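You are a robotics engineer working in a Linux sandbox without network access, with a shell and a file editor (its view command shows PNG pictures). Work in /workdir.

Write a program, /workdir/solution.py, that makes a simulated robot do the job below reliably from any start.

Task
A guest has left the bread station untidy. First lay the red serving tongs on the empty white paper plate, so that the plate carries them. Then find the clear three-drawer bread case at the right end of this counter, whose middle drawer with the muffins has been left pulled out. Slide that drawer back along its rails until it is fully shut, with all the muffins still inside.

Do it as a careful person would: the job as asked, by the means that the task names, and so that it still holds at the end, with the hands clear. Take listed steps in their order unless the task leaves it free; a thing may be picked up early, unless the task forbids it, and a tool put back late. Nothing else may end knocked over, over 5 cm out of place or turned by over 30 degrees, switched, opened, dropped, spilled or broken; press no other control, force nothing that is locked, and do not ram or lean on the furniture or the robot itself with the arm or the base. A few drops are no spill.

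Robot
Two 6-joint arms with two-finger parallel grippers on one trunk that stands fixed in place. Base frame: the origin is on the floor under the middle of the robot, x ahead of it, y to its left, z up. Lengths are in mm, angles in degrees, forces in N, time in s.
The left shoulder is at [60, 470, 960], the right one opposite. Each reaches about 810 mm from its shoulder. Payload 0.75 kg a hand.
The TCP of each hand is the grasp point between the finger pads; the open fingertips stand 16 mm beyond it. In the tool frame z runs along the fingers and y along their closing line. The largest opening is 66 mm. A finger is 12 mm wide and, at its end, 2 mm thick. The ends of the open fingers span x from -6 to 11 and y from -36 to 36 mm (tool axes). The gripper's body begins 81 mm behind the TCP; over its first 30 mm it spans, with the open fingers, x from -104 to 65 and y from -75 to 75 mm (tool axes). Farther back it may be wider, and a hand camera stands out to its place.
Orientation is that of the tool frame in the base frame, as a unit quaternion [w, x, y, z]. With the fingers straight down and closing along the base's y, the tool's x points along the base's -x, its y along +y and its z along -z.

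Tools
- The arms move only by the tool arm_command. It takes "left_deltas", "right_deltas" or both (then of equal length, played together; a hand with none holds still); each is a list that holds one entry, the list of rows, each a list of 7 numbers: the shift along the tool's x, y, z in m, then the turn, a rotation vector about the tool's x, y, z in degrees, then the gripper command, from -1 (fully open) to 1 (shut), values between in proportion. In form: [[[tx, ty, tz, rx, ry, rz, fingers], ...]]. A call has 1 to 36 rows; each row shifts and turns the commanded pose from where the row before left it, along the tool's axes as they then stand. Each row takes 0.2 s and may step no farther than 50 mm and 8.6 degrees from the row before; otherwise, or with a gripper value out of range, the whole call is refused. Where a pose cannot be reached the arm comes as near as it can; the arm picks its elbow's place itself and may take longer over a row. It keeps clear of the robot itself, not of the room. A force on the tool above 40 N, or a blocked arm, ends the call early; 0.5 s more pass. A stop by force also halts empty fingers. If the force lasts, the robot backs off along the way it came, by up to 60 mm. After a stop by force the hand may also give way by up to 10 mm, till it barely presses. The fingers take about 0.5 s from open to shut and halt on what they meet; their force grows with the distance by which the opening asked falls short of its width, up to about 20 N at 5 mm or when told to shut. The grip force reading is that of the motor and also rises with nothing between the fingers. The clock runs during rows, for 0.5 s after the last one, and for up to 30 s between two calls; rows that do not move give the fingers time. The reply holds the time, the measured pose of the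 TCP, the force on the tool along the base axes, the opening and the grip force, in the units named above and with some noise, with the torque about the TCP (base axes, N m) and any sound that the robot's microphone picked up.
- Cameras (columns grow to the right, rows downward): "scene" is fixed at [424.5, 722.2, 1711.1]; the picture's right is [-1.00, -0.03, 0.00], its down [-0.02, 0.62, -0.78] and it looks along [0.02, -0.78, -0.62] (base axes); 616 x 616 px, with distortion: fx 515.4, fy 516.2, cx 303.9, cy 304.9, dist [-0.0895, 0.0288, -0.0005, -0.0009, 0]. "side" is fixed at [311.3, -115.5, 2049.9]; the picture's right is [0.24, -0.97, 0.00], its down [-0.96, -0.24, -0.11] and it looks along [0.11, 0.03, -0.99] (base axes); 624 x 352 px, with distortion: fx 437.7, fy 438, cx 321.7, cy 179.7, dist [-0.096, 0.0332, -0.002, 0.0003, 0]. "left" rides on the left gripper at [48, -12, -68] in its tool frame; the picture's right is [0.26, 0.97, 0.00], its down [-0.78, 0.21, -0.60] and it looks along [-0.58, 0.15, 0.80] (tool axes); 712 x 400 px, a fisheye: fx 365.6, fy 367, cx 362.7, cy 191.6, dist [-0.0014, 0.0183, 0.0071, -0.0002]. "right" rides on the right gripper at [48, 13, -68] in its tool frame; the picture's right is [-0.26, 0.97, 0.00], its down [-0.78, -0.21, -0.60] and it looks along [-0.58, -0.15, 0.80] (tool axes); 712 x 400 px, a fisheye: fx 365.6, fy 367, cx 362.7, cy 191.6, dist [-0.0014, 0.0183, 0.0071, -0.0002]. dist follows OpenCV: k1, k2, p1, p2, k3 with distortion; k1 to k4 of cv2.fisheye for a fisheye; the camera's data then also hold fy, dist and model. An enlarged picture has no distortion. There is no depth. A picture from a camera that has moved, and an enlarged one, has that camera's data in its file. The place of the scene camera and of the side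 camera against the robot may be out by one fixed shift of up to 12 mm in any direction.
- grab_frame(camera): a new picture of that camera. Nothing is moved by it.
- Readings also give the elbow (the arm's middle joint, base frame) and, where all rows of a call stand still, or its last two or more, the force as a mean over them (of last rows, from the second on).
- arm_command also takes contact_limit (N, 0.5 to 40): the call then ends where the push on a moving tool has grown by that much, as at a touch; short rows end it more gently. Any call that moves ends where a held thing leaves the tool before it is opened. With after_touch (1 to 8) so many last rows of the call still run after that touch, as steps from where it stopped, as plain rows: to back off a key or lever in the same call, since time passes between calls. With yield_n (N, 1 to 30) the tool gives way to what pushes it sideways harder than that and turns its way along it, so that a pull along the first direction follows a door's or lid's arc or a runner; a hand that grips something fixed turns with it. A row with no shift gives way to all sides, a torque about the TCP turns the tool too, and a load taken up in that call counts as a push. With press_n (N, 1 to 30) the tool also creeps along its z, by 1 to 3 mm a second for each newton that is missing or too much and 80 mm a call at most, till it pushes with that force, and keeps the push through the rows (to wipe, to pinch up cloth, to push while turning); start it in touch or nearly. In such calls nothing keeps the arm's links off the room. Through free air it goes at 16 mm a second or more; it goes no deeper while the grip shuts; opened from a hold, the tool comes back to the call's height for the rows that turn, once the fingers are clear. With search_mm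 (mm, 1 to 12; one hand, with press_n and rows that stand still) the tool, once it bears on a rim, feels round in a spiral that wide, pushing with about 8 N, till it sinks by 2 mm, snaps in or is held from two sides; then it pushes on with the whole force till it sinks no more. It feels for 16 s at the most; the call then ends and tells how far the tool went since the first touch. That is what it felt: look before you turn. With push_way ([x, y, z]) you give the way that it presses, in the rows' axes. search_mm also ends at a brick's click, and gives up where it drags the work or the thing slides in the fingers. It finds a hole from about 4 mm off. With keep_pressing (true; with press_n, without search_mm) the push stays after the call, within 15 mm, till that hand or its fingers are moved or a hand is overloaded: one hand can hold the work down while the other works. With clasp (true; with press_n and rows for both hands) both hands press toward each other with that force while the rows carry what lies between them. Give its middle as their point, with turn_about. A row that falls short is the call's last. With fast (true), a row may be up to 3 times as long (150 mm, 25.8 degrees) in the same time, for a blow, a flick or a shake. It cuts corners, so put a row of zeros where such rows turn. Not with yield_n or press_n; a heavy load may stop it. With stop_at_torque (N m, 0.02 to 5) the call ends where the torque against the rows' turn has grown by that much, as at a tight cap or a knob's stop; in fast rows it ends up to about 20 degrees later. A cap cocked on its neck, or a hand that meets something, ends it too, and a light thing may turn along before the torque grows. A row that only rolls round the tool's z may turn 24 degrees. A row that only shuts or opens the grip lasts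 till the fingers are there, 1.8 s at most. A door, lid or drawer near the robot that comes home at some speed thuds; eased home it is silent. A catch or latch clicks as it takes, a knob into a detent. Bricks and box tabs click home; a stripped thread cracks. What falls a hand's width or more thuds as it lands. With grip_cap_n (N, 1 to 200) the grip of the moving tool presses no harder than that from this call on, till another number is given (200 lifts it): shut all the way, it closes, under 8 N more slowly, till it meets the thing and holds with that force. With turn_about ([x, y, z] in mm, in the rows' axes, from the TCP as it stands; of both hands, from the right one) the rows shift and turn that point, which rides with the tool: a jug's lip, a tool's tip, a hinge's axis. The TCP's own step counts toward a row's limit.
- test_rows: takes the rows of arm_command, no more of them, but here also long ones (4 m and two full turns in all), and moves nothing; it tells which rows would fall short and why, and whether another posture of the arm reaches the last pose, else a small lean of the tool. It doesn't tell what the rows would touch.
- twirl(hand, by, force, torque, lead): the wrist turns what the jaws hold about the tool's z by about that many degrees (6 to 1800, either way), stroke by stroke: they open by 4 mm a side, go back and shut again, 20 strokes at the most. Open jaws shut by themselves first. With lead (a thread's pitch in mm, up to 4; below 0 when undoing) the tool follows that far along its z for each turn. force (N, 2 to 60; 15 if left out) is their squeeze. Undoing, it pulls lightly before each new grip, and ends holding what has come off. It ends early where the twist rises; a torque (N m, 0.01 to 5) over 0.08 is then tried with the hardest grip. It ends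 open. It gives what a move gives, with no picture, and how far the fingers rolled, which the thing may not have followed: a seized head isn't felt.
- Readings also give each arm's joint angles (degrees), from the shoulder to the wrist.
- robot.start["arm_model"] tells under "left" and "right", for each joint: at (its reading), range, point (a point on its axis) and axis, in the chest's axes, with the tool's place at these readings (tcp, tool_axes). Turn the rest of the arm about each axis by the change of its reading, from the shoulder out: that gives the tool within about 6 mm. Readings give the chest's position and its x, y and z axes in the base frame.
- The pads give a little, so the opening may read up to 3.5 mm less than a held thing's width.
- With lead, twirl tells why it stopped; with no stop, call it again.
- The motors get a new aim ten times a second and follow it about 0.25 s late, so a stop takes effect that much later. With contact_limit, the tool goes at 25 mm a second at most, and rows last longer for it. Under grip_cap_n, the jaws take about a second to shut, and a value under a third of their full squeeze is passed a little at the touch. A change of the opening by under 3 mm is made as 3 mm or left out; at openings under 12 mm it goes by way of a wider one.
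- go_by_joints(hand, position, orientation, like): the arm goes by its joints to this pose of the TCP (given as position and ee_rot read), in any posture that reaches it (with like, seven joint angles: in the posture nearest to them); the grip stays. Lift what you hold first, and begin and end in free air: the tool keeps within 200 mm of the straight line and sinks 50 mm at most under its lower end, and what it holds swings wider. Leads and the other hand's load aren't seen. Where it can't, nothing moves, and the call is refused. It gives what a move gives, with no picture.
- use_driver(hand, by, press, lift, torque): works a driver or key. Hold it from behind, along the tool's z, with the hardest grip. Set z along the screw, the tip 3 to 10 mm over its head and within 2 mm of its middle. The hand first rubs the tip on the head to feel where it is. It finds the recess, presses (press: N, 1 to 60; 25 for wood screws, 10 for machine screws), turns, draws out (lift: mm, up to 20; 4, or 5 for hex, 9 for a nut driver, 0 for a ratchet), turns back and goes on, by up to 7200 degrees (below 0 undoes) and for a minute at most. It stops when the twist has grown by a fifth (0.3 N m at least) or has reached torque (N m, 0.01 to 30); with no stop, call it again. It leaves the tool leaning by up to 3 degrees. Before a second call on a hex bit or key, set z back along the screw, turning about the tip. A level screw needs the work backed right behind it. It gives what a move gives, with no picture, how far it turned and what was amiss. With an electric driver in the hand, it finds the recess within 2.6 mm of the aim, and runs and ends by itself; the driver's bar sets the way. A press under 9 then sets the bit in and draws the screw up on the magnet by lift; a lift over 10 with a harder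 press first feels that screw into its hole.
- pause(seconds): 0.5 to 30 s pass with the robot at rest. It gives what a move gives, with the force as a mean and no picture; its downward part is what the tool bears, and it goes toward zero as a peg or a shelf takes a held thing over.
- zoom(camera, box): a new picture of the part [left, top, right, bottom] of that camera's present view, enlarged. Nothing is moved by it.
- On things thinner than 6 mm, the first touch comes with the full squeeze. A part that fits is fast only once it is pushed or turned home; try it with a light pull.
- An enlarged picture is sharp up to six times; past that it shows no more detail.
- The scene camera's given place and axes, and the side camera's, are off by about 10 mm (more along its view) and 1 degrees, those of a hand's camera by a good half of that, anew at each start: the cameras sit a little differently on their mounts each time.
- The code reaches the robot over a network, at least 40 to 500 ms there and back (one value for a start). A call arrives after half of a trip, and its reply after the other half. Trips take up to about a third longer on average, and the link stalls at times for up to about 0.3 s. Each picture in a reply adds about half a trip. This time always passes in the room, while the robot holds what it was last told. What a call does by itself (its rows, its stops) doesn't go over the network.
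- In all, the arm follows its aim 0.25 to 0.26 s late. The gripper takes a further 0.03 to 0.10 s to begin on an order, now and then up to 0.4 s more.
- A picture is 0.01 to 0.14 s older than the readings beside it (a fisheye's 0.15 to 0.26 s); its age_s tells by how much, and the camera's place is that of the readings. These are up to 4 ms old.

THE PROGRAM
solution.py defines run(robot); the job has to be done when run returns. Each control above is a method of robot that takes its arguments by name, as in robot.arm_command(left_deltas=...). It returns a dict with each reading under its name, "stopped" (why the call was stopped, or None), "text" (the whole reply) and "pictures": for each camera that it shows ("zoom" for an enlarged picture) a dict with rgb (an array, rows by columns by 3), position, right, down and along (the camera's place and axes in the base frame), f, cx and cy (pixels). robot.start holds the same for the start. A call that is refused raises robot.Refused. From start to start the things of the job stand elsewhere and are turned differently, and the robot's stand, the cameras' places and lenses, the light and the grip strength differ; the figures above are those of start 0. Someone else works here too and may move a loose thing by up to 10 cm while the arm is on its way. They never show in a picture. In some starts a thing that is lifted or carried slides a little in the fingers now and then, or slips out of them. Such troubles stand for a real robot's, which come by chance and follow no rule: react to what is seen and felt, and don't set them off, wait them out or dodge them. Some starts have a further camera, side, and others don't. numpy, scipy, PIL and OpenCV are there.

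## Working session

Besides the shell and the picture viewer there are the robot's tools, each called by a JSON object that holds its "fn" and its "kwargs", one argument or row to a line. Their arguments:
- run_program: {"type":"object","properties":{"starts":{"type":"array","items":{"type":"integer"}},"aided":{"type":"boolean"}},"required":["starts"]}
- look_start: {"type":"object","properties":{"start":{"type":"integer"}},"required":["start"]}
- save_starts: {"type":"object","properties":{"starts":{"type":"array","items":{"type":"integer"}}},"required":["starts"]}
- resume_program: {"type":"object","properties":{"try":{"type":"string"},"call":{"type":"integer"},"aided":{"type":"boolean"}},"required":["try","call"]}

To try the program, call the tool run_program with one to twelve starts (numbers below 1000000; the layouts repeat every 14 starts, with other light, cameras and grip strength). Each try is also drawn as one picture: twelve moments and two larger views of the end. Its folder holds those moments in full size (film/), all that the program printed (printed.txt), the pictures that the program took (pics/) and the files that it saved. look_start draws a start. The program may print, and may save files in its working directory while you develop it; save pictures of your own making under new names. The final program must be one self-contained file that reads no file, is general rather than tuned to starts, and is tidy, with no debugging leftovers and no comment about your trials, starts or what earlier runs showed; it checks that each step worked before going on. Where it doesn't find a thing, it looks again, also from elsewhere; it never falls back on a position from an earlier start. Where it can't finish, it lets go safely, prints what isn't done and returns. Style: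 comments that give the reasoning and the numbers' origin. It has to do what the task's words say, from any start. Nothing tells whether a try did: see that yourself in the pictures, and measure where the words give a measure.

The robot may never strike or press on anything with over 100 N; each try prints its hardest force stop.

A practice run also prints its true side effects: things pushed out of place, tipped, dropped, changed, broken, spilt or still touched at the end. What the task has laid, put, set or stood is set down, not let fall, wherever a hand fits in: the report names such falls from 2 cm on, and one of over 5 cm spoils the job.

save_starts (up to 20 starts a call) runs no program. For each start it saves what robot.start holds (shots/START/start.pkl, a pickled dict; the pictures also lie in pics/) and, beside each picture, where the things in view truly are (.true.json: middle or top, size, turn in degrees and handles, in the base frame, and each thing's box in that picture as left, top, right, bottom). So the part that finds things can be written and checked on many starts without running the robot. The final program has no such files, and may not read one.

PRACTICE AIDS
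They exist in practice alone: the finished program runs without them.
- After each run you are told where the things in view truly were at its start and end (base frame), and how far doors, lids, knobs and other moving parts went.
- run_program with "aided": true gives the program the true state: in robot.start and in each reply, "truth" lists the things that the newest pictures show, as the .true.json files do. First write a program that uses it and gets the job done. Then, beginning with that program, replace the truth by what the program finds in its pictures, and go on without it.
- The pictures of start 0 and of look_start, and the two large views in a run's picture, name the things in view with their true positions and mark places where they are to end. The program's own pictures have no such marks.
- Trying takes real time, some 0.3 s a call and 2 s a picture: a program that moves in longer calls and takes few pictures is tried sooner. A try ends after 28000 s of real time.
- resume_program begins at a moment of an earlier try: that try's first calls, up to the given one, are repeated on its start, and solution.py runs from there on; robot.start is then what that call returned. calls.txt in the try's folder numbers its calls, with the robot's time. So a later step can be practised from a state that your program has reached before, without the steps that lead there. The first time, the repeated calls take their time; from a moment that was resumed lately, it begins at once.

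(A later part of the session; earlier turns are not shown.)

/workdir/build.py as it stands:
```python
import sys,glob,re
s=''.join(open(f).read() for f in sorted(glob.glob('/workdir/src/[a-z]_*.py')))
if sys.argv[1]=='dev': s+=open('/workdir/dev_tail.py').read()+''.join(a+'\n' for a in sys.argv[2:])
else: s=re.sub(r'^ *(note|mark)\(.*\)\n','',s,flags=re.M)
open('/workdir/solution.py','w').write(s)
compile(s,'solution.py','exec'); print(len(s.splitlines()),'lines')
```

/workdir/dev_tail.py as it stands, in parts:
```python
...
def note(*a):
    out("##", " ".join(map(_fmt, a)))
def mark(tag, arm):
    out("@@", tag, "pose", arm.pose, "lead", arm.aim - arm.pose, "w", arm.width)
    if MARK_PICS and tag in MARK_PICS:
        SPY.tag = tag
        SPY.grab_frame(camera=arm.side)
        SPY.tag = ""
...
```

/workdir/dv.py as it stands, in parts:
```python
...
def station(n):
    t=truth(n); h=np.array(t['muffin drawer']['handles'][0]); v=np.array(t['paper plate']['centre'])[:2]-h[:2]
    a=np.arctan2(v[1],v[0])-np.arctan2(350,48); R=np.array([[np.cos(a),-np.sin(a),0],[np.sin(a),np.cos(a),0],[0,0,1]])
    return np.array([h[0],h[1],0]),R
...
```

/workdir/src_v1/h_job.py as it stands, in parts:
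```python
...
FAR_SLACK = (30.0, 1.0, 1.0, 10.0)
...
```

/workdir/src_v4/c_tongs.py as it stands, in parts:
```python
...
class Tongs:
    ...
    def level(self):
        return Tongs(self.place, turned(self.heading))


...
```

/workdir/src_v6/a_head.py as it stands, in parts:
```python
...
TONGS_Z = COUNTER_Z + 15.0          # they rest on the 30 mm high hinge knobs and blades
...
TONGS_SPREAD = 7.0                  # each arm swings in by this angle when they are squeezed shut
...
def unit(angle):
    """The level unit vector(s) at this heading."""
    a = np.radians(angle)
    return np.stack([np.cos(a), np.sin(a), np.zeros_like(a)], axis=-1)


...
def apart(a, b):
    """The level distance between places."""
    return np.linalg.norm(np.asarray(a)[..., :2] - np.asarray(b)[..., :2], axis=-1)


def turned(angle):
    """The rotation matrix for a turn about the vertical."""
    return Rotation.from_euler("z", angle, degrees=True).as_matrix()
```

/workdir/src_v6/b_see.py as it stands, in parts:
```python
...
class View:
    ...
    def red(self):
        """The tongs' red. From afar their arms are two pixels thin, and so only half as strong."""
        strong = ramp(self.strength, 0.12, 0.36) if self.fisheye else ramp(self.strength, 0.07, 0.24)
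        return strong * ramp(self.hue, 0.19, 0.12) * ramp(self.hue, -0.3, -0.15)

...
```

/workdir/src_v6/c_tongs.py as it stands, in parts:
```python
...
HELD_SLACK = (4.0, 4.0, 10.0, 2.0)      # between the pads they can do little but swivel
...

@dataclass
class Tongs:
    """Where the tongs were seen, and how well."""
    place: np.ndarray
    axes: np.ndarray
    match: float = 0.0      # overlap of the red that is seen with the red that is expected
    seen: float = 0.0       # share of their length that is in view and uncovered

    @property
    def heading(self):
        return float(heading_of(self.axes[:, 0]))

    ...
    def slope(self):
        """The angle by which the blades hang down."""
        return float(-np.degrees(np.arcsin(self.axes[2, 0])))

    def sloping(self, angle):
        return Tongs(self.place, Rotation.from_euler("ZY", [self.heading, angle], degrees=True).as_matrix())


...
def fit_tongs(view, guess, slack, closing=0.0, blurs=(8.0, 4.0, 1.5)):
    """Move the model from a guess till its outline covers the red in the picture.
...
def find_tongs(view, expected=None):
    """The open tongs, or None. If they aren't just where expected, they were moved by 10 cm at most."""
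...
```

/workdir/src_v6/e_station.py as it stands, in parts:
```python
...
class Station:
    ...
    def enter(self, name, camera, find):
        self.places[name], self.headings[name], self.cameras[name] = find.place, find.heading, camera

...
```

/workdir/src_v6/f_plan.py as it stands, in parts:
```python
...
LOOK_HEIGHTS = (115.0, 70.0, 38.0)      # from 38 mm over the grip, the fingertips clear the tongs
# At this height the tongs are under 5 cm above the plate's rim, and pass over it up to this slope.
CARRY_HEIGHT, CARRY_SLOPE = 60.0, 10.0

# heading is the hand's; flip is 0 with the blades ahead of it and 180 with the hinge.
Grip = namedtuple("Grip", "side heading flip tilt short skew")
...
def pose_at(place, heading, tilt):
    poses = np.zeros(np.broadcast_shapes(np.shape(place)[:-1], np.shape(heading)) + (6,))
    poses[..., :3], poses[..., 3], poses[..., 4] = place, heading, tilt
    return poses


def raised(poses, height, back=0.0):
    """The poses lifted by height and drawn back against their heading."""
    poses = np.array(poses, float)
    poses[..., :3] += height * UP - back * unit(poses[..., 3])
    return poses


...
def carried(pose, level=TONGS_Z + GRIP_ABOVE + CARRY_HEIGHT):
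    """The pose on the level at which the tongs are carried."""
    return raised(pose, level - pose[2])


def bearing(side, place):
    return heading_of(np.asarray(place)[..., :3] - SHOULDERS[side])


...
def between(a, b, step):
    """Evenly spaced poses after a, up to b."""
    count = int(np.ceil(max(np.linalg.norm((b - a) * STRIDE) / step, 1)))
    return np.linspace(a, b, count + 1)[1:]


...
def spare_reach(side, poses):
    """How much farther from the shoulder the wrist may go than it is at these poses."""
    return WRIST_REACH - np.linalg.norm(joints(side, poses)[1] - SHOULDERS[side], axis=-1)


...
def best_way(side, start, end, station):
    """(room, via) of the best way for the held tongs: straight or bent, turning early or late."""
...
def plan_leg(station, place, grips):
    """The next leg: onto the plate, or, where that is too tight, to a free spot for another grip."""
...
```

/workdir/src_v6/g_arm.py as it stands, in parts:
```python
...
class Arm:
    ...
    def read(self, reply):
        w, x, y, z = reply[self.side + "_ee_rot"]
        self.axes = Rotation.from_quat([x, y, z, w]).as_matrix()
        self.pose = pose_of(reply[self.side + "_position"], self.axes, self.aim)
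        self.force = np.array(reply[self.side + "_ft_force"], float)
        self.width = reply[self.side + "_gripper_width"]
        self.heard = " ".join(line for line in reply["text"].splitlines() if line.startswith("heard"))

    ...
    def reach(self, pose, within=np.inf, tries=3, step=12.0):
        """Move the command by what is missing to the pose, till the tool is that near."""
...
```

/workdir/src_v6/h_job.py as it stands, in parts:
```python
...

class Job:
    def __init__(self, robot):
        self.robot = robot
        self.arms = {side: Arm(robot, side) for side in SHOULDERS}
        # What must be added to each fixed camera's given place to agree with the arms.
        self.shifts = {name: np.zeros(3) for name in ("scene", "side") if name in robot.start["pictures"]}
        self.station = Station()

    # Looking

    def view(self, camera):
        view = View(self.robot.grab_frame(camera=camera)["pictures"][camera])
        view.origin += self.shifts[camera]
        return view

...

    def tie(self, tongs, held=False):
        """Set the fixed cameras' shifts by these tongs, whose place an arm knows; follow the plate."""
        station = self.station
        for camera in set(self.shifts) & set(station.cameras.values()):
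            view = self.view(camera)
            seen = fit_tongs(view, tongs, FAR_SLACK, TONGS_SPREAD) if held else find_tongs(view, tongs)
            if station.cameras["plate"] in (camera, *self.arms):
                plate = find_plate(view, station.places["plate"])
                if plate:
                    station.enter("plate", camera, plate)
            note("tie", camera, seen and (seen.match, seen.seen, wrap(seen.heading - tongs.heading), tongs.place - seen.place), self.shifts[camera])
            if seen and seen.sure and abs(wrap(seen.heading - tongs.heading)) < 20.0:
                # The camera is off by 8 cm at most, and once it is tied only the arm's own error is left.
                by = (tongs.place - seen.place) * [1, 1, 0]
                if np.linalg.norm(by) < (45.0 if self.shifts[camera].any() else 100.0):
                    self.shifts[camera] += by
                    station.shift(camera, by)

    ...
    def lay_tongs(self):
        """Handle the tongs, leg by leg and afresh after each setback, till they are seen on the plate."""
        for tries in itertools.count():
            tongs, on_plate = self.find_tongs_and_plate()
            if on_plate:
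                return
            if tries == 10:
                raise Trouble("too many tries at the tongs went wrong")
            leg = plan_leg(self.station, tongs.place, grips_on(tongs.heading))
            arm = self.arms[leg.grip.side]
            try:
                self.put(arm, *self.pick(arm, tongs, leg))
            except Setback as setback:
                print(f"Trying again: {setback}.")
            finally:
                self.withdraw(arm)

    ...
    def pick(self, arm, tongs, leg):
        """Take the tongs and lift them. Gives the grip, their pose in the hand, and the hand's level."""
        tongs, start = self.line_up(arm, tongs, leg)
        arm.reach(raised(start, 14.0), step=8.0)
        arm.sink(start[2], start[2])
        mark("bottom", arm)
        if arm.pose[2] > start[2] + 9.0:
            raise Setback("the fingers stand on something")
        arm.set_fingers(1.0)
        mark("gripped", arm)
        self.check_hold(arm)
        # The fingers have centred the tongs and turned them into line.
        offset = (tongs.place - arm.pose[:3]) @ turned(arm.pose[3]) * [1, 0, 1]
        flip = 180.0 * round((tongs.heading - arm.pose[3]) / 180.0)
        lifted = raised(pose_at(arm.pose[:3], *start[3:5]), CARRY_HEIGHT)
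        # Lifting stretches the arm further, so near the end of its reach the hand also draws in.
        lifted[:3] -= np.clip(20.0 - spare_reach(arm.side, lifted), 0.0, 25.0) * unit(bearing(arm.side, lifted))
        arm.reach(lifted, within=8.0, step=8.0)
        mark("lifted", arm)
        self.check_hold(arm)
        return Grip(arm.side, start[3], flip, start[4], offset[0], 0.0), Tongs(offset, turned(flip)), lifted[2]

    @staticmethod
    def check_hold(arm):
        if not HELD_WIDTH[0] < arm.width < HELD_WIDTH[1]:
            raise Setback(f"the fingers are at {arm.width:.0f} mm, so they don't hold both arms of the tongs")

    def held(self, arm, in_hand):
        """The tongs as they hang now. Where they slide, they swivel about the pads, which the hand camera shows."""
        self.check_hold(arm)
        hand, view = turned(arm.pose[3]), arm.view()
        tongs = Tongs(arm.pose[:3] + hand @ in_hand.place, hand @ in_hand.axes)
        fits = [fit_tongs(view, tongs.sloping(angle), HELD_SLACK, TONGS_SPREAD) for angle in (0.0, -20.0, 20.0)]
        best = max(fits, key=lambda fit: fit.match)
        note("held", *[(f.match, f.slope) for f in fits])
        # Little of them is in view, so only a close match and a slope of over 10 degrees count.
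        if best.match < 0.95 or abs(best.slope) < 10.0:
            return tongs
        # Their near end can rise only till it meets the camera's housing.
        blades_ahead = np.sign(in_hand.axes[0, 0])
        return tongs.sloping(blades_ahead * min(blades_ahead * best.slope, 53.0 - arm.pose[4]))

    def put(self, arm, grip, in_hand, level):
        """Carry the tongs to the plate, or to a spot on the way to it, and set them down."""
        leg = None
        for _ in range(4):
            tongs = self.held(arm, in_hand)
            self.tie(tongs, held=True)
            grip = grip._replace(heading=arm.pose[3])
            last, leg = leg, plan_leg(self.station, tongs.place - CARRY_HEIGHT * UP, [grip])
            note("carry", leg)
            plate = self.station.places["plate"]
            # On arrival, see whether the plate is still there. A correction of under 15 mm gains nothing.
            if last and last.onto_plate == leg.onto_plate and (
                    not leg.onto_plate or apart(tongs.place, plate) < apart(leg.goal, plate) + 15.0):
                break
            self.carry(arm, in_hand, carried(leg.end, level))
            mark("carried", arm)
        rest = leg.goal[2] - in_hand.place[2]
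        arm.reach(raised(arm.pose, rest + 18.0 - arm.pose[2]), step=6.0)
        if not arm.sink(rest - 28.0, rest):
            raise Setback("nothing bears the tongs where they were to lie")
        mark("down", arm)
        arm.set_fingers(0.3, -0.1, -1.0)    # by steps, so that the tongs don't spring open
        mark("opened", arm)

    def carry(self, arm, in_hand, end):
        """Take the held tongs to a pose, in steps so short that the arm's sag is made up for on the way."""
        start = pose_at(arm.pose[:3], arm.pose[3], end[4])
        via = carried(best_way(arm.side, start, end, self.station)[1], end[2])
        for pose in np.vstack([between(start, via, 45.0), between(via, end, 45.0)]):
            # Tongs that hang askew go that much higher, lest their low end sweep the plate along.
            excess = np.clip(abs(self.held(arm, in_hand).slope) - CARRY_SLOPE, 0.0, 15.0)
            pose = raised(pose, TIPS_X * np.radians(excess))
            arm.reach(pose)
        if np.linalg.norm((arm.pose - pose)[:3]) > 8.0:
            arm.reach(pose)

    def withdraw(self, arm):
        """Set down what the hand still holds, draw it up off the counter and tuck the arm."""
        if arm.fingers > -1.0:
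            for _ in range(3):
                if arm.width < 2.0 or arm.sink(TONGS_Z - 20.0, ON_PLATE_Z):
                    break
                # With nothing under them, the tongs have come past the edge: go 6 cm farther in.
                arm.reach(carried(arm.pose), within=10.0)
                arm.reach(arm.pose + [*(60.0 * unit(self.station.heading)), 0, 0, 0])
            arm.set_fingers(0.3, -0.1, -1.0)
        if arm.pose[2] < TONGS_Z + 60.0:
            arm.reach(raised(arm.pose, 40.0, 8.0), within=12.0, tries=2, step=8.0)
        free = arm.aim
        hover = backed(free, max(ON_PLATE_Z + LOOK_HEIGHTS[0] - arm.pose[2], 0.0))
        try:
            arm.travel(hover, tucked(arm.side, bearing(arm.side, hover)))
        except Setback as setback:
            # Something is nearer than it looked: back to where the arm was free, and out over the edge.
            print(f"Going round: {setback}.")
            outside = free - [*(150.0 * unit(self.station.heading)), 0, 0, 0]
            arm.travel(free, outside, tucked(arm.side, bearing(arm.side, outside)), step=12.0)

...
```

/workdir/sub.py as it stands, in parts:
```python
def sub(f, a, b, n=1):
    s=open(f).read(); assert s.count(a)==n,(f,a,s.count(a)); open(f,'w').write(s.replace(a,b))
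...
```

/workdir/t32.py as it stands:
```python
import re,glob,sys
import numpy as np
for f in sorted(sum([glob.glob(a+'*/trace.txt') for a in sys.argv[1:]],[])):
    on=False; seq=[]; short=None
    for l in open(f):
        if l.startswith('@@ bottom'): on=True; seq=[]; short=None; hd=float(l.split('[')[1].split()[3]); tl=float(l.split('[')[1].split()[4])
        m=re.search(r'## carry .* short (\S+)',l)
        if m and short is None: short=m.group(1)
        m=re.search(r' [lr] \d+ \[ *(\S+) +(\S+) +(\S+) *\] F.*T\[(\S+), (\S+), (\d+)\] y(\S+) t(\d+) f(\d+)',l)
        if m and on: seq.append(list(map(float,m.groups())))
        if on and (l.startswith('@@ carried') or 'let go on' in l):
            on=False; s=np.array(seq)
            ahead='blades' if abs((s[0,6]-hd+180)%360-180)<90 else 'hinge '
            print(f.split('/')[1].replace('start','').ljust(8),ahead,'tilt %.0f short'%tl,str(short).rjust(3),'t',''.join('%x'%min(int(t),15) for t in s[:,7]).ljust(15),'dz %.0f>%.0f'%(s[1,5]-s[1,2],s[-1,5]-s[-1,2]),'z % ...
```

```bash
cd /workdir && python3 - <<'EOF'
from sub import *
s=open(C).read().rstrip('\n')+'''


def hang_askew(view, tongs):
    """Whether held tongs are over 10 degrees off level. When they slide, they swivel about the pads."""
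    fits = [fit_tongs(view, tongs.sloping(angle), HELD_SLACK, TONGS_SPREAD) for angle in (0.0, -20.0, 20.0)]
    best = max(fits, key=lambda fit: fit.match)
    note("held", *[(f.match, f.slope) for f in fits], view.red().mean())
    # Swung up to the lens, their near end fits no model, or fills a fifth of the picture and not a tenth.
    return abs(best.slope) > 10.0 or best.match < 0.9 or view.red().mean() > 0.16


'''
open(C,'w').write(s)
sub(P,'''# At this height the tongs are under 5 cm above the plate's rim, and pass over it up to this slope.
CARRY_HEIGHT, CARRY_SLOPE = 60.0, 10.0
''','''CARRY_HEIGHT = 60.0                     # under 5 cm above the plate's rim, and clear of it up to a slope of 14
ASKEW_HEIGHT = 50.0                     # this much higher, the tongs clear it up to a slope of 40
''')
sub(J,'''class Job:
    def __init__''','''@dataclass
class Load:
    """The tongs in a hand: the grip, their pose against the hand's place and heading, and its level."""
    grip: Grip
    in_hand: Tongs
    level: float
    askew: bool = False


class Job:
    def __init__''')
sub(J,'''    def tie(self, tongs, held=False):
        """Set the fixed cameras' shifts by these tongs, whose place an arm knows; follow the plate."""
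''','''    def tie(self, tongs, load=None):
        """Follow the plate, and set the fixed cameras' shifts by these tongs, whose place an arm knows."""
''')
sub(J,'''            seen = fit_tongs(view, tongs, FAR_SLACK, TONGS_SPREAD) if held else find_tongs(view, tongs)
''','')
sub(J,'''                    station.enter("plate", camera, plate)
            note("tie"''','''                    station.enter("plate", camera, plate)
            if load and load.askew:     # from afar, their slope would pass for a shift
                continue
            seen = fit_tongs(view, tongs, FAR_SLACK, TONGS_SPREAD) if load else find_tongs(view, tongs)
            note("tie"''')
sub(J,"self.put(arm, *self.pick(arm, tongs, leg))","self.put(arm, self.pick(arm, tongs, leg))")
sub(J,'''"""Take the tongs and lift them. Gives the grip, their pose in the hand, and the hand's level."""''','''"""Take the tongs and lift them. Gives the load."""''')
sub(J,'''        return Grip(arm.side, start[3], flip, start[4], offset[0], 0.0), Tongs(offset, turned(flip)), lifted[2]
''','''        return Load(Grip(arm.side, start[3], flip, start[4], offset[0], 0.0), Tongs(offset, turned(flip)), lifted[2])
''')
s=open(J).read()
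a=s.index('    def held(self'); b=s.index('        rest = leg.goal[2]')
s=s[:a]+'''    def held(self, arm, load):
        """Make sure that the hand still has the tongs, and see how they hang. Gives where they are."""
        self.check_hold(arm)
        hand = turned(arm.pose[3])
        tongs = Tongs(arm.pose[:3] + hand @ load.in_hand.place, hand @ load.in_hand.axes)
        if not load.askew and hang_askew(arm.view(), tongs):
            # Straight up before going on, lest their low end sweep the plate along.
            load.askew, load.level = True, load.level + ASKEW_HEIGHT
            self.lift(arm, load)
        return tongs

    def put(self, arm, load):
        """Carry the tongs to the plate, or to a spot on the way to it, and set them down."""
        leg = None
        for _ in range(4):
            tongs = self.held(arm, load)
            self.tie(tongs, load)
            grip = load.grip._replace(heading=arm.pose[3])
            last, leg = leg, plan_leg(self.station, np.array([*tongs.place[:2], TONGS_Z]), [grip])
            note("carry", leg)
            plate = self.station.places["plate"]
            # On arrival, see whether the plate is still there. A correction of under 15 mm gains nothing.
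            if last and last.onto_plate == leg.onto_plate and (
                    not leg.onto_plate or apart(tongs.place, plate) < apart(leg.goal, plate) + 15.0):
                break
            self.carry(arm, load, leg.end)
            mark("carried", arm)
'''+s[b:]
a=s.index('    def carry(self'); b=s.index('    def withdraw(self')
s=s[:a]+'''    def carry(self, arm, load, end):
        """Take the held tongs over a pose, in steps so short that the arm's sag is made up for on the way."""
        start, end = carried(pose_at(arm.pose[:3], arm.pose[3], end[4]), load.level), carried(end, load.level)
        _, via = best_way(arm.side, start, end, self.station)
        for pose in np.vstack([between(start, via, 45.0), between(via, end, 45.0)]):
            self.held(arm, load)
            arm.reach(carried(pose, load.level))
        if apart(arm.pose, end) > 8.0:
            arm.reach(carried(end, load.level))

'''+s[b:]
s=s.replace("rest = leg.goal[2] - in_hand.place[2]","rest = leg.goal[2] - load.in_hand.place[2]")
a=s.index('        lifted = raised(pose_at(arm.pose[:3], *start[3:5])'); b=s.index('    @staticmethod\n    def check_hold')
s=s[:a]+'''        grip = Grip(arm.side, start[3], flip, start[4], offset[0], 0.0)
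        load = Load(grip, Tongs(offset, turned(flip)), arm.pose[2] + CARRY_HEIGHT)
        self.lift(arm, load)
        return load

    @staticmethod
    def lift(arm, load):
        lifted = carried(pose_at(arm.pose[:3], arm.pose[3], load.grip.tilt), load.level)
        # Lifting stretches the arm further, so near the end of its reach the hand also draws in.
        lifted[:3] -= np.clip(20.0 - spare_reach(arm.side, lifted), 0.0, 25.0) * unit(bearing(arm.side, lifted))
        arm.reach(lifted, within=8.0, step=8.0)
        mark("lifted", arm)

'''+s[b:]
open(J,'w').write(s)
EOF
sed -n '/    def pick/,/    def withdraw/p' src/h_job.py; python3 build.py dev
```

```text
    def pick(self, arm, tongs, leg):
        """Take the tongs and lift them. Gives the load."""
        tongs, start = self.line_up(arm, tongs, leg)
        arm.reach(raised(start, 14.0), step=8.0)
        arm.sink(start[2], start[2])
        mark("bottom", arm)
        if arm.pose[2] > start[2] + 9.0:
            raise Setback("the fingers stand on something")
        arm.set_fingers(1.0)
        mark("gripped", arm)
        self.check_hold(arm)
        # The fingers have centred the tongs and turned them into line.
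        offset = (tongs.place - arm.pose[:3]) @ turned(arm.pose[3]) * [1, 0, 1]
        flip = 180.0 * round((tongs.heading - arm.pose[3]) / 180.0)
        grip = Grip(arm.side, start[3], flip, start[4], offset[0], 0.0)
        load = Load(grip, Tongs(offset, turned(flip)), arm.pose[2] + CARRY_HEIGHT)
        self.lift(arm, load)
        return load

    @staticmethod
    def lift(arm, load):
        lifted = carried(pose_at(arm.pose[:3], arm.pose[3], load.grip.tilt), load.level)
        # Lifting stretches the arm further, so near the end of its reach the hand also draws in.
        lifted[:3] -= np.clip(20.0 - spare_reach(arm.side, lifted), 0.0, 25.0) * unit(bearing(arm.side, lifted))
        arm.reach(lifted, within=8.0, step=8.0)
        mark("lifted", arm)

    @staticmethod
    def check_hold(arm):
        if not HELD_WIDTH[0] < arm.width < HELD_WIDTH[1]:
            raise Setback(f"the fingers are at {arm.width:.0f} mm, so they don't hold both arms of the tongs")

    def held(self, arm, load):
        """Make sure that the hand still has the tongs, and see how they hang. Gives where they are."""
        self.check_hold(arm)
        hand = turned(arm.pose[3])
        tongs = Tongs(arm.pose[:3] + hand @ load.in_hand.place, hand @ load.in_hand.axes)
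        if not load.askew and hang_askew(arm.view(), tongs):
            # Straight up before going on, lest their low end sweep the plate along.
            load.askew, load.level = True, load.level + ASKEW_HEIGHT
            self.lift(arm, load)
        return tongs

    def put(self, arm, load):
        """Carry the tongs to the plate, or to a spot on the way to it, and set them down."""
        leg = None
        for _ in range(4):
            tongs = self.held(arm, load)
            self.tie(tongs, load)
            grip = load.grip._replace(heading=arm.pose[3])
            last, leg = leg, plan_leg(self.station, np.array([*tongs.place[:2], TONGS_Z]), [grip])
            note("carry", leg)
            plate = self.station.places["plate"]
            # On arrival, see whether the plate is still there. A correction of under 15 mm gains nothing.
            if last and last.onto_plate == leg.onto_plate and (
                    not leg.onto_plate or apart(tongs.place, plate) < apart(leg.goal, plate) + 15.0):
                break
            self.carry(arm, load, leg.end)
            mark("carried", arm)
        rest = leg.goal[2] - load.in_hand.place[2]
        arm.reach(raised(arm.pose, rest + 18.0 - arm.pose[2]), step=6.0)
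        if not arm.sink(rest - 28.0, rest):
            raise Setback("nothing bears the tongs where they were to lie")
        mark("down", arm)
        arm.set_fingers(0.3, -0.1, -1.0)    # by steps, so that the tongs don't spring open
        mark("opened", arm)

    def carry(self, arm, load, end):
        """Take the held tongs over a pose, in steps so short that the arm's sag is made up for on the way."""
        start, end = carried(pose_at(arm.pose[:3], arm.pose[3], end[4]), load.level), carried(end, load.level)
        _, via = best_way(arm.side, start, end, self.station)
        for pose in np.vstack([between(start, via, 45.0), between(via, end, 45.0)]):
            self.held(arm, load)
            arm.reach(carried(pose, load.level))
        if apart(arm.pose, end) > 8.0:
            arm.reach(carried(end, load.level))

    def withdraw(self, arm):
1397 lines
```

{"fn": "run_program", "kwargs": {
  "starts": [5004,1029,3002,111],
  "aided": true
}}

```text
start 5004: the program ran to its end; ended at 184 s after 106 calls; force stops 0; side effects: none; picture: runs/041_start5004/film.png
truly, at the start (base frame, mm): roll tongs middle [505.0, 322.0, 880.0], turned 40.0 degrees; paper plate middle [490.0, 22.0, 873.0], turned -84.0 degrees; muffin drawer middle [616.0, -317.0, 1096.0], slid to 150.0 (shut 0.0, open 230.0); muffin middle [582.0, -460.0, 1104.0], turned -6.0 degrees; muffin middle [573.0, -367.0, 1104.0], turned 18.0 degrees; muffin middle [562.0, -276.0, 1104.0], turned -177.0 degrees; muffin middle [669.0, -451.0, 1104.0], turned -109.0 degrees; muffin middle [660.0, -358.0, 1104.0], turned 92.0 degrees; muffin middle [553.0, -186.0, 1104.0], turned 140.0 degrees; muffin middle [650.0, -268.0, 1104.0], turned 79.0 degrees; bread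 toaster browning dial middle [628.0, 539.0, 903.0], turned to 100.0 degrees (shut 0.0, open 250.0)
truly, at the end (base frame, mm): roll tongs middle [510.0, 3.0, 897.0], turned -78.0 degrees; paper plate middle [494.0, 22.0, 873.0], turned -82.0 degrees; muffin drawer middle [765.0, -301.0, 1096.0], slid to -0.0 (shut 0.0, open 230.0)
truly, parts that move: muffin drawer slides from 0 (shut) to 230 (open) mm: 150 at the start, -0 to 150 on the way, -0 at the end; bread toaster browning dial turns from 0 (shut) to 250 (open) degrees: 100 at the start, 100 to 100 on the way, 100 at the end; bagel toaster browning dial turns from 0 (shut) to 250 (open) degrees: 100 at the start, 100 to 100 on the way, 100 at the end; bagel toaster lever slides from 0 (shut) to 76 (open) mm: -0 at the start, -0 to -0 on the way, -0 at the end; bread toaster lever slides from 0 (shut) to 76 (open) mm: -0 at the start, -0 to -0 on the way, -0 at the end; bread toaster cancel button slides from 0 (shut) to 2 (open) mm: -0 at the start, -0 to -0 on the way, -0 at the end; bagel toaster cancel button slides from 0 (shut) to 2 (open) mm: -0 at the start, -0 to -0 on the way, -0 at the end; bagel drawer slides from 0 (shut) to 230 (open) mm: -0 at the start, -0 to -0 on the way, -0 at the end
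Done: the tongs lie on the plate and the drawer is shut.
cpu 15

start 1029: the program ran to its end; ended at 194 s after 114 calls; force stops 0; side effects: none; picture: runs/041_start1029/film.png
truly, at the start (base frame, mm): roll tongs middle [512.0, -4.0, 880.0], turned 174.0 degrees; paper plate middle [492.0, -200.0, 873.0], turned -95.0 degrees; muffin drawer middle [553.0, -556.0, 1096.0], slid to 150.0 (shut 0.0, open 230.0); muffin middle [508.0, -506.0, 1104.0], turned 172.0 degrees; muffin middle [515.0, -415.0, 1104.0], turned 129.0 degrees; muffin middle [501.0, -597.0, 1104.0], turned 8.0 degrees; muffin middle [493.0, -691.0, 1104.0], turned -17.0 degrees; muffin middle [595.0, -515.0, 1104.0], turned 68.0 degrees; muffin middle [603.0, -422.0, 1104.0], turned 43.0 degrees; muffin middle [589.0, -605.0, 1104.0], turned 82.0 degrees; muffin middle [580.0, -698.0, 1104.0], turned -119.0 degrees; muffin middle [685.0, -520.0, 1104.0], turned 92.0 degrees; bagel middle [661.0, -566.0, 1273.0]; bagel middle [674.0, -445.0, 1273.0]; muffin middle [691.0, -429.0, 1104.0], turned 156.0 degrees; muffin middle [676.0, -613.0, 1104.0], turned 92.0 degrees
truly, at the end (base frame, mm): roll tongs middle [476.0, -229.0, 894.0], turned -159.0 degrees; paper plate middle [491.0, -200.0, 873.0], turned -95.0 degrees; muffin drawer middle [702.0, -568.0, 1096.0], slid to -0.0 (shut 0.0, open 230.0)
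truly, parts that move: muffin drawer slides from 0 (shut) to 230 (open) mm: 150 at the start, -0 to 150 on the way, -0 at the end; bagel toaster browning dial turns from 0 (shut) to 250 (open) degrees: 100 at the start, 100 to 100 on the way, 100 at the end; bagel toaster lever slides from 0 (shut) to 76 (open) mm: -0 at the start, -0 to -0 on the way, -0 at the end; bread toaster browning dial turns from 0 (shut) to 250 (open) degrees: 100 at the start, 100 to 100 on the way, 100 at the end; bagel toaster cancel button slides from 0 (shut) to 2 (open) mm: -0 at the start, -0 to -0 on the way, -0 at the end; bread toaster cancel button slides from 0 (shut) to 2 (open) mm: -0 at the start, -0 to -0 on the way, -0 at the end; bread toaster lever slides from 0 (shut) to 76 (open) mm: -0 at the start, -0 to -0 on the way, -0 at the end; bread cupboard door turns from 0 (shut) to 100 (open) degrees: 0 at the start, 0 to 0 on the way, 0 at the end
Done: the tongs lie on the plate and the drawer is shut.
cpu 22

start 3002: the program ran to its end; ended at 252 s after 129 calls; force stops 0; side effects: none; picture: runs/041_start3002/film.png
truly, at the start (base frame, mm): roll tongs middle [505.0, 322.0, 880.0], turned 40.0 degrees; paper plate middle [490.0, 22.0, 873.0], turned -84.0 degrees; muffin drawer middle [616.0, -317.0, 1096.0], slid to 150.0 (shut 0.0, open 230.0); muffin middle [582.0, -460.0, 1104.0], turned -6.0 degrees; muffin middle [573.0, -367.0, 1104.0], turned 18.0 degrees; muffin middle [562.0, -276.0, 1104.0], turned -177.0 degrees; muffin middle [669.0, -451.0, 1104.0], turned -109.0 degrees; muffin middle [660.0, -358.0, 1104.0], turned 92.0 degrees; muffin middle [553.0, -186.0, 1104.0], turned 140.0 degrees; muffin middle [650.0, -268.0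, 1104.0], turned 79.0 degrees; bread toaster browning dial middle [628.0, 539.0, 903.0], turned to 100.0 degrees (shut 0.0, open 250.0)
truly, at the end (base frame, mm): roll tongs middle [514.0, -4.0, 893.0], turned -78.0 degrees; paper plate middle [490.0, 22.0, 873.0], turned -84.0 degrees; muffin drawer middle [765.0, -301.0, 1096.0], slid to -0.0 (shut 0.0, open 230.0)
truly, parts that move: muffin drawer slides from 0 (shut) to 230 (open) mm: 150 at the start, -0 to 150 on the way, -0 at the end; bread toaster browning dial turns from 0 (shut) to 250 (open) degrees: 100 at the start, 100 to 100 on the way, 100 at the end; bagel toaster browning dial turns from 0 (shut) to 250 (open) degrees: 100 at the start, 100 to 100 on the way, 100 at the end; bagel toaster lever slides from 0 (shut) to 76 (open) mm: -0 at the start, -0 to -0 on the way, -0 at the end; bread toaster lever slides from 0 (shut) to 76 (open) mm: -0 at the start, -0 to -0 on the way, -0 at the end; bread toaster cancel button slides from 0 (shut) to 2 (open) mm: -0 at the start, -0 to -0 on the way, -0 at the end; bagel toaster cancel button slides from 0 (shut) to 2 (open) mm: -0 at the start, -0 to -0 on the way, -0 at the end; bagel drawer slides from 0 (shut) to 230 (open) mm: -0 at the start, -0 to -0 on the way, -0 at the end
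Done: the tongs lie on the plate and the drawer is shut.
cpu 25

start 111: the program ran to its end; ended at 174 s after 110 calls; force stops 0; side effects: none; picture: runs/041_start111/film.png
truly, at the start (base frame, mm): roll tongs middle [493.0, 253.0, 880.0], turned -98.0 degrees; paper plate middle [529.0, -19.0, 873.0], turned -90.0 degrees; muffin drawer middle [619.0, -369.0, 1096.0], slid to 150.0 (shut 0.0, open 230.0); muffin middle [570.0, -508.0, 1104.0], turned -12.0 degrees; muffin middle [571.0, -414.0, 1104.0], turned 12.0 degrees; muffin middle [570.0, -323.0, 1104.0], turned 177.0 degrees; muffin middle [658.0, -508.0, 1104.0], turned -115.0 degrees; muffin middle [570.0, -232.0, 1104.0], turned 134.0 degrees; muffin middle [659.0, -415.0, 1104.0], turned 86.0 degrees; muffin middle [658.0, -324.0, 1104.0], turned 73.0 degrees; muffin middle [658.0, -232.0, 1104.0], turned 48.0 degrees; bagel middle [730.0, -488.0, 1273.0]
truly, at the end (base frame, mm): roll tongs middle [556.0, -26.0, 894.0], turned -72.0 degrees; paper plate middle [533.0, -19.0, 873.0], turned -88.0 degrees; muffin drawer middle [769.0, -369.0, 1096.0], slid to -0.0 (shut 0.0, open 230.0)
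truly, parts that move: muffin drawer slides from 0 (shut) to 230 (open) mm: 150 at the start, -0 to 150 on the way, -0 at the end; bread toaster browning dial turns from 0 (shut) to 250 (open) degrees: 100 at the start, 100 to 100 on the way, 100 at the end; bagel toaster cancel button slides from 0 (shut) to 2 (open) mm: -0 at the start, -0 to -0 on the way, -0 at the end; bagel toaster browning dial turns from 0 (shut) to 250 (open) degrees: 100 at the start, 100 to 100 on the way, 100 at the end; bread toaster lever slides from 0 (shut) to 76 (open) mm: -0 at the start, -0 to -0 on the way, -0 at the end; bagel toaster lever slides from 0 (shut) to 76 (open) mm: -0 at the start, -0 to -0 on the way, -0 at the end; bagel drawer slides from 0 (shut) to 230 (open) mm: -0 at the start, -0 to -0 on the way, -0 at the end
Done: the tongs lie on the plate and the drawer is shut.
cpu 14
```

```bash
cd /workdir && python3 t32.py runs/041; grep -E "held|lifted" runs/041_*/trace.txt | cut -c1-220; ls; ls src
```

```text
041_1029 hinge  tilt 36 short  17 t 322223333       dz -5>-9 z 930..943 foot last5 916
041_111  blades tilt 38 short  16 t 3221445555      dz -8>-11 z 933..947 foot last5 903
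041_3002 blades tilt 30 short  -2 t 1343332222222   dz -7>-5 z 940..949 foot last5 923
041_5004 blades tilt 32 short  -1 t 023322332322423 dz -9>-5 z 941..1013 foot last5 967
runs/041_start1029/trace.txt:@@ lifted pose [499.1  -1.9 944.4  12.8  36.7  -0.2] lead [-0.4 -1.6 30.4 -1.5  1.9  2.7] w 11.0
runs/041_start1029/trace.txt:## held (0.98 -4.39) (0.92 -16.73) (0.98 2.21) 0.03
runs/041_start1029/trace.txt:## held (0.98 -4.49) (0.92 -16.32) (0.98 1.16) 0.03
runs/041_start1029/trace.txt:## held (0.98 -4.38) (0.92 -17.33) (0.00 0.21) 0.03
runs/041_start1029/trace.txt:## held (0.97 -3.01) (0.95 -7.79) (0.97 3.27) 0.03
runs/041_start1029/trace.txt:## held (0.97 -0.19) (0.91 -8.86) (0.97 3.90) 0.03
runs/041_start1029/trace.txt:## held (0.97 -1.30) (0.48 -21.33) (0.97 5.82) 0.03
runs/041_start1029/trace.txt:## held (0.98 1.01) (0.84 -22.67) (0.98 4.74) 0.03
runs/041_start1029/trace.txt:## held (0.98 1.14) (0.62 -22.48) (0.98 5.42) 0.03
runs/041_start111/trace.txt:@@ lifted pose [484.2 298.6 946.7 -94.3  36.8  -0.1] lead [ 1.1 -1.8 20.3 -1.5  0.3  3.3] w 12.0
runs/041_start111/trace.txt:## held (0.97 2.65) (0.00 2.61) (0.59 19.73) 0.07
runs/041_start111/trace.txt:## held (0.97 2.77) (0.00 2.53) (0.59 19.77) 0.07
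runs/041_start111/trace.txt:## held (0.97 2.99) (0.00 2.37) (0.59 19.67) 0.07
runs/041_start111/trace.txt:## held (0.97 2.86) (0.00 2.43) (0.61 21.24) 0.07
runs/041_start111/trace.txt:## held (0.97 4.22) (0.00 3.31) (0.72 20.84) 0.08
runs/041_start111/trace.txt:## held (0.97 5.08) (0.00 3.62) (0.72 21.17) 0.07
runs/041_start111/trace.txt:## held (0.97 5.30) (0.00 3.70) (0.63 19.83) 0.08
runs/041_start111/trace.txt:## held (0.96 5.23) (0.00 4.89) (0.68 19.65) 0.07
runs/041_start111/trace.txt:## held (0.95 3.75) (0.00 2.25) (0.67 19.13) 0.07
runs/041_start111/trace.txt:## held (0.95 4.27) (0.00 3.71) (0.64 19.45) 0.07
runs/041_start3002/trace.txt:@@ lifted pose [451.2 366.4 952.8  14.6  32.3  -0.8] lead [ 1.6 -0.9 14.3  1.   1.9 -1.6] w 11.3
runs/041_start3002/trace.txt:## held (0.97 0.32) (0.97 -5.10) (0.97 1.21) 0.08
runs/041_start3002/trace.txt:## held (0.97 0.71) (0.97 -5.61) (0.97 1.83) 0.08
runs/041_start3002/trace.txt:## held (0.97 0.32) (0.97 -3.21) (0.97 2.63) 0.08
runs/041_start3002/trace.txt:## held (0.99 -0.12) (0.99 0.05) (0.98 4.54) 0.08
runs/041_start3002/trace.txt:## held (0.99 2.17) (0.99 -0.16) (0.99 5.94) 0.08
runs/041_start3002/trace.txt:## held (0.98 1.08) (0.98 -1.55) (0.98 5.62) 0.08
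runs/041_start3002/trace.txt:## held (1.00 0.40) (0.99 -0.57) (0.99 0.75) 0.08
runs/041_start3002/trace.txt:## held (0.99 0.91) (0.99 0.23) (0.99 3.48) 0.08
runs/041_start3002/trace.txt:## held (0.99 -0.55) (0.99 -0.83) (0.99 -0.23) 0.08
runs/041_start3002/trace.txt:## held (0.99 0.52) (0.99 0.47) (0.99 0.93) 0.08
runs/041_start3002/trace.txt:## held (0.99 6.19) (0.99 1.06) (0.99 7.76) 0.08
runs/041_start3002/trace.txt:## held (0.99 4.20) (0.99 -0.19) (0.99 7.83) 0.08
runs/041_start3002/trace.txt:## held (0.99 1.56) (0.99 -0.09) (0.99 7.03) 0.08
runs/041_start3002/trace.txt:## held (0.99 1.45) (0.99 0.02) (0.98 6.66) 0.08
runs/041_start3002/trace.txt:## held (0.99 1.80) (0.99 -0.36) (0.99 7.35) 0.08
runs/041_start3002/trace.txt:## held (0.99 0.90) (0.99 -1.04) (0.99 6.14) 0.08
runs/041_start5004/trace.txt:@@ lifted pose [496.5 303.4 949.8  38.1  32.2   0. ] lead [ 2.2 -0.8 19.5  1.4  0.4 -3. ] w 11.2
runs/041_start5004/trace.txt:## held (0.97 -0.98) (0.97 -1.29) (0.97 0.47) 0.07
runs/041_start5004/trace.txt:## held (0.97 -0.31) (0.97 -1.25) (0.97 0.66) 0.07
runs/041_start5004/trace.txt:## held (0.97 1.02) (0.97 0.72) (0.97 1.45) 0.07
runs/041_start5004/trace.txt:## held (0.98 2.46) (0.00 2.19) (0.98 3.16) 0.07
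runs/041_start5004/trace.txt:## held (0.98 3.16) (0.00 2.67) (0.98 3.66) 0.07
runs/041_start5004/trace.txt:## held (0.97 1.28) (0.97 0.71) (0.97 1.46) 0.07
runs/041_start5004/trace.txt:## held (0.97 2.54) (0.00 2.13) (0.96 3.12) 0.08
runs/041_start5004/trace.txt:## held (0.98 2.08) (0.98 1.70) (0.98 2.33) 0.08
runs/041_start5004/trace.txt:## held (0.98 2.02) (0.98 1.13) (0.98 3.12) 0.08
runs/041_start5004/trace.txt:## held (0.00 -20.24) (0.00 -21.61) (0.00 -11.57) 0.09
runs/041_start5004/trace.txt:@@ lifted pose [ 470.2   95.4 1000.2  -47.    31.5    0.3] lead [-0.3 -1.3 27.3  0.5  3.2 -0.5] w 11.2
base.py
build.py
cams.pkl
dev_tail.py
dv.py
ex.py
held.pkl
lg.py
m_src_0.pkl
m_src_1.pkl
m_src_v5_0.pkl
m_src_v5_1.pkl
mont.py
n_0.pkl
n_1.pkl
o1.txt
o2.txt
o_0.pkl
o_1.pkl
pics
q_0.pkl
q_1.pkl
q_2.pkl
r1.pkl
r2.pkl
r3.pkl
r4.pkl
r5.pkl
r6.pkl
r7.pkl
r8.pkl
runs
shots
solution.py
solution_017.py
solution_027.py
solution_030.py
solution_040.py
src
src_v1
src_v2
src_v3
src_v4
src_v5
src_v6
start0
sub.py
summ.py
t1.py
t10.py
t11.py
t12.py
t13.py
t14.py
t15.py
t16.py
t17.py
t18.py
t19.py
t2.py
t20.py
t21.py
t22.py
t23.py
t24.py
t25.py
t26.py
t27.py
t28.py
t29.py
t3.py
t30.py
t31.py
t32.py
t33.py
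t34.py
t35.py
t4.py
t40.py
t41.py
t42.py
t43.py
t44.py
t45.py
t46.py
t47.py
t48.py
t49.py
t5.py
t50.py
t51.py
t6.py
t7.py
t8.py
t9.py
v40.png
v41.png
v42.png
a_head.py
b_see.py
c_tongs.py
d_mount.py
e_station.py
f_plan.py
g_arm.py
h_job.py
```

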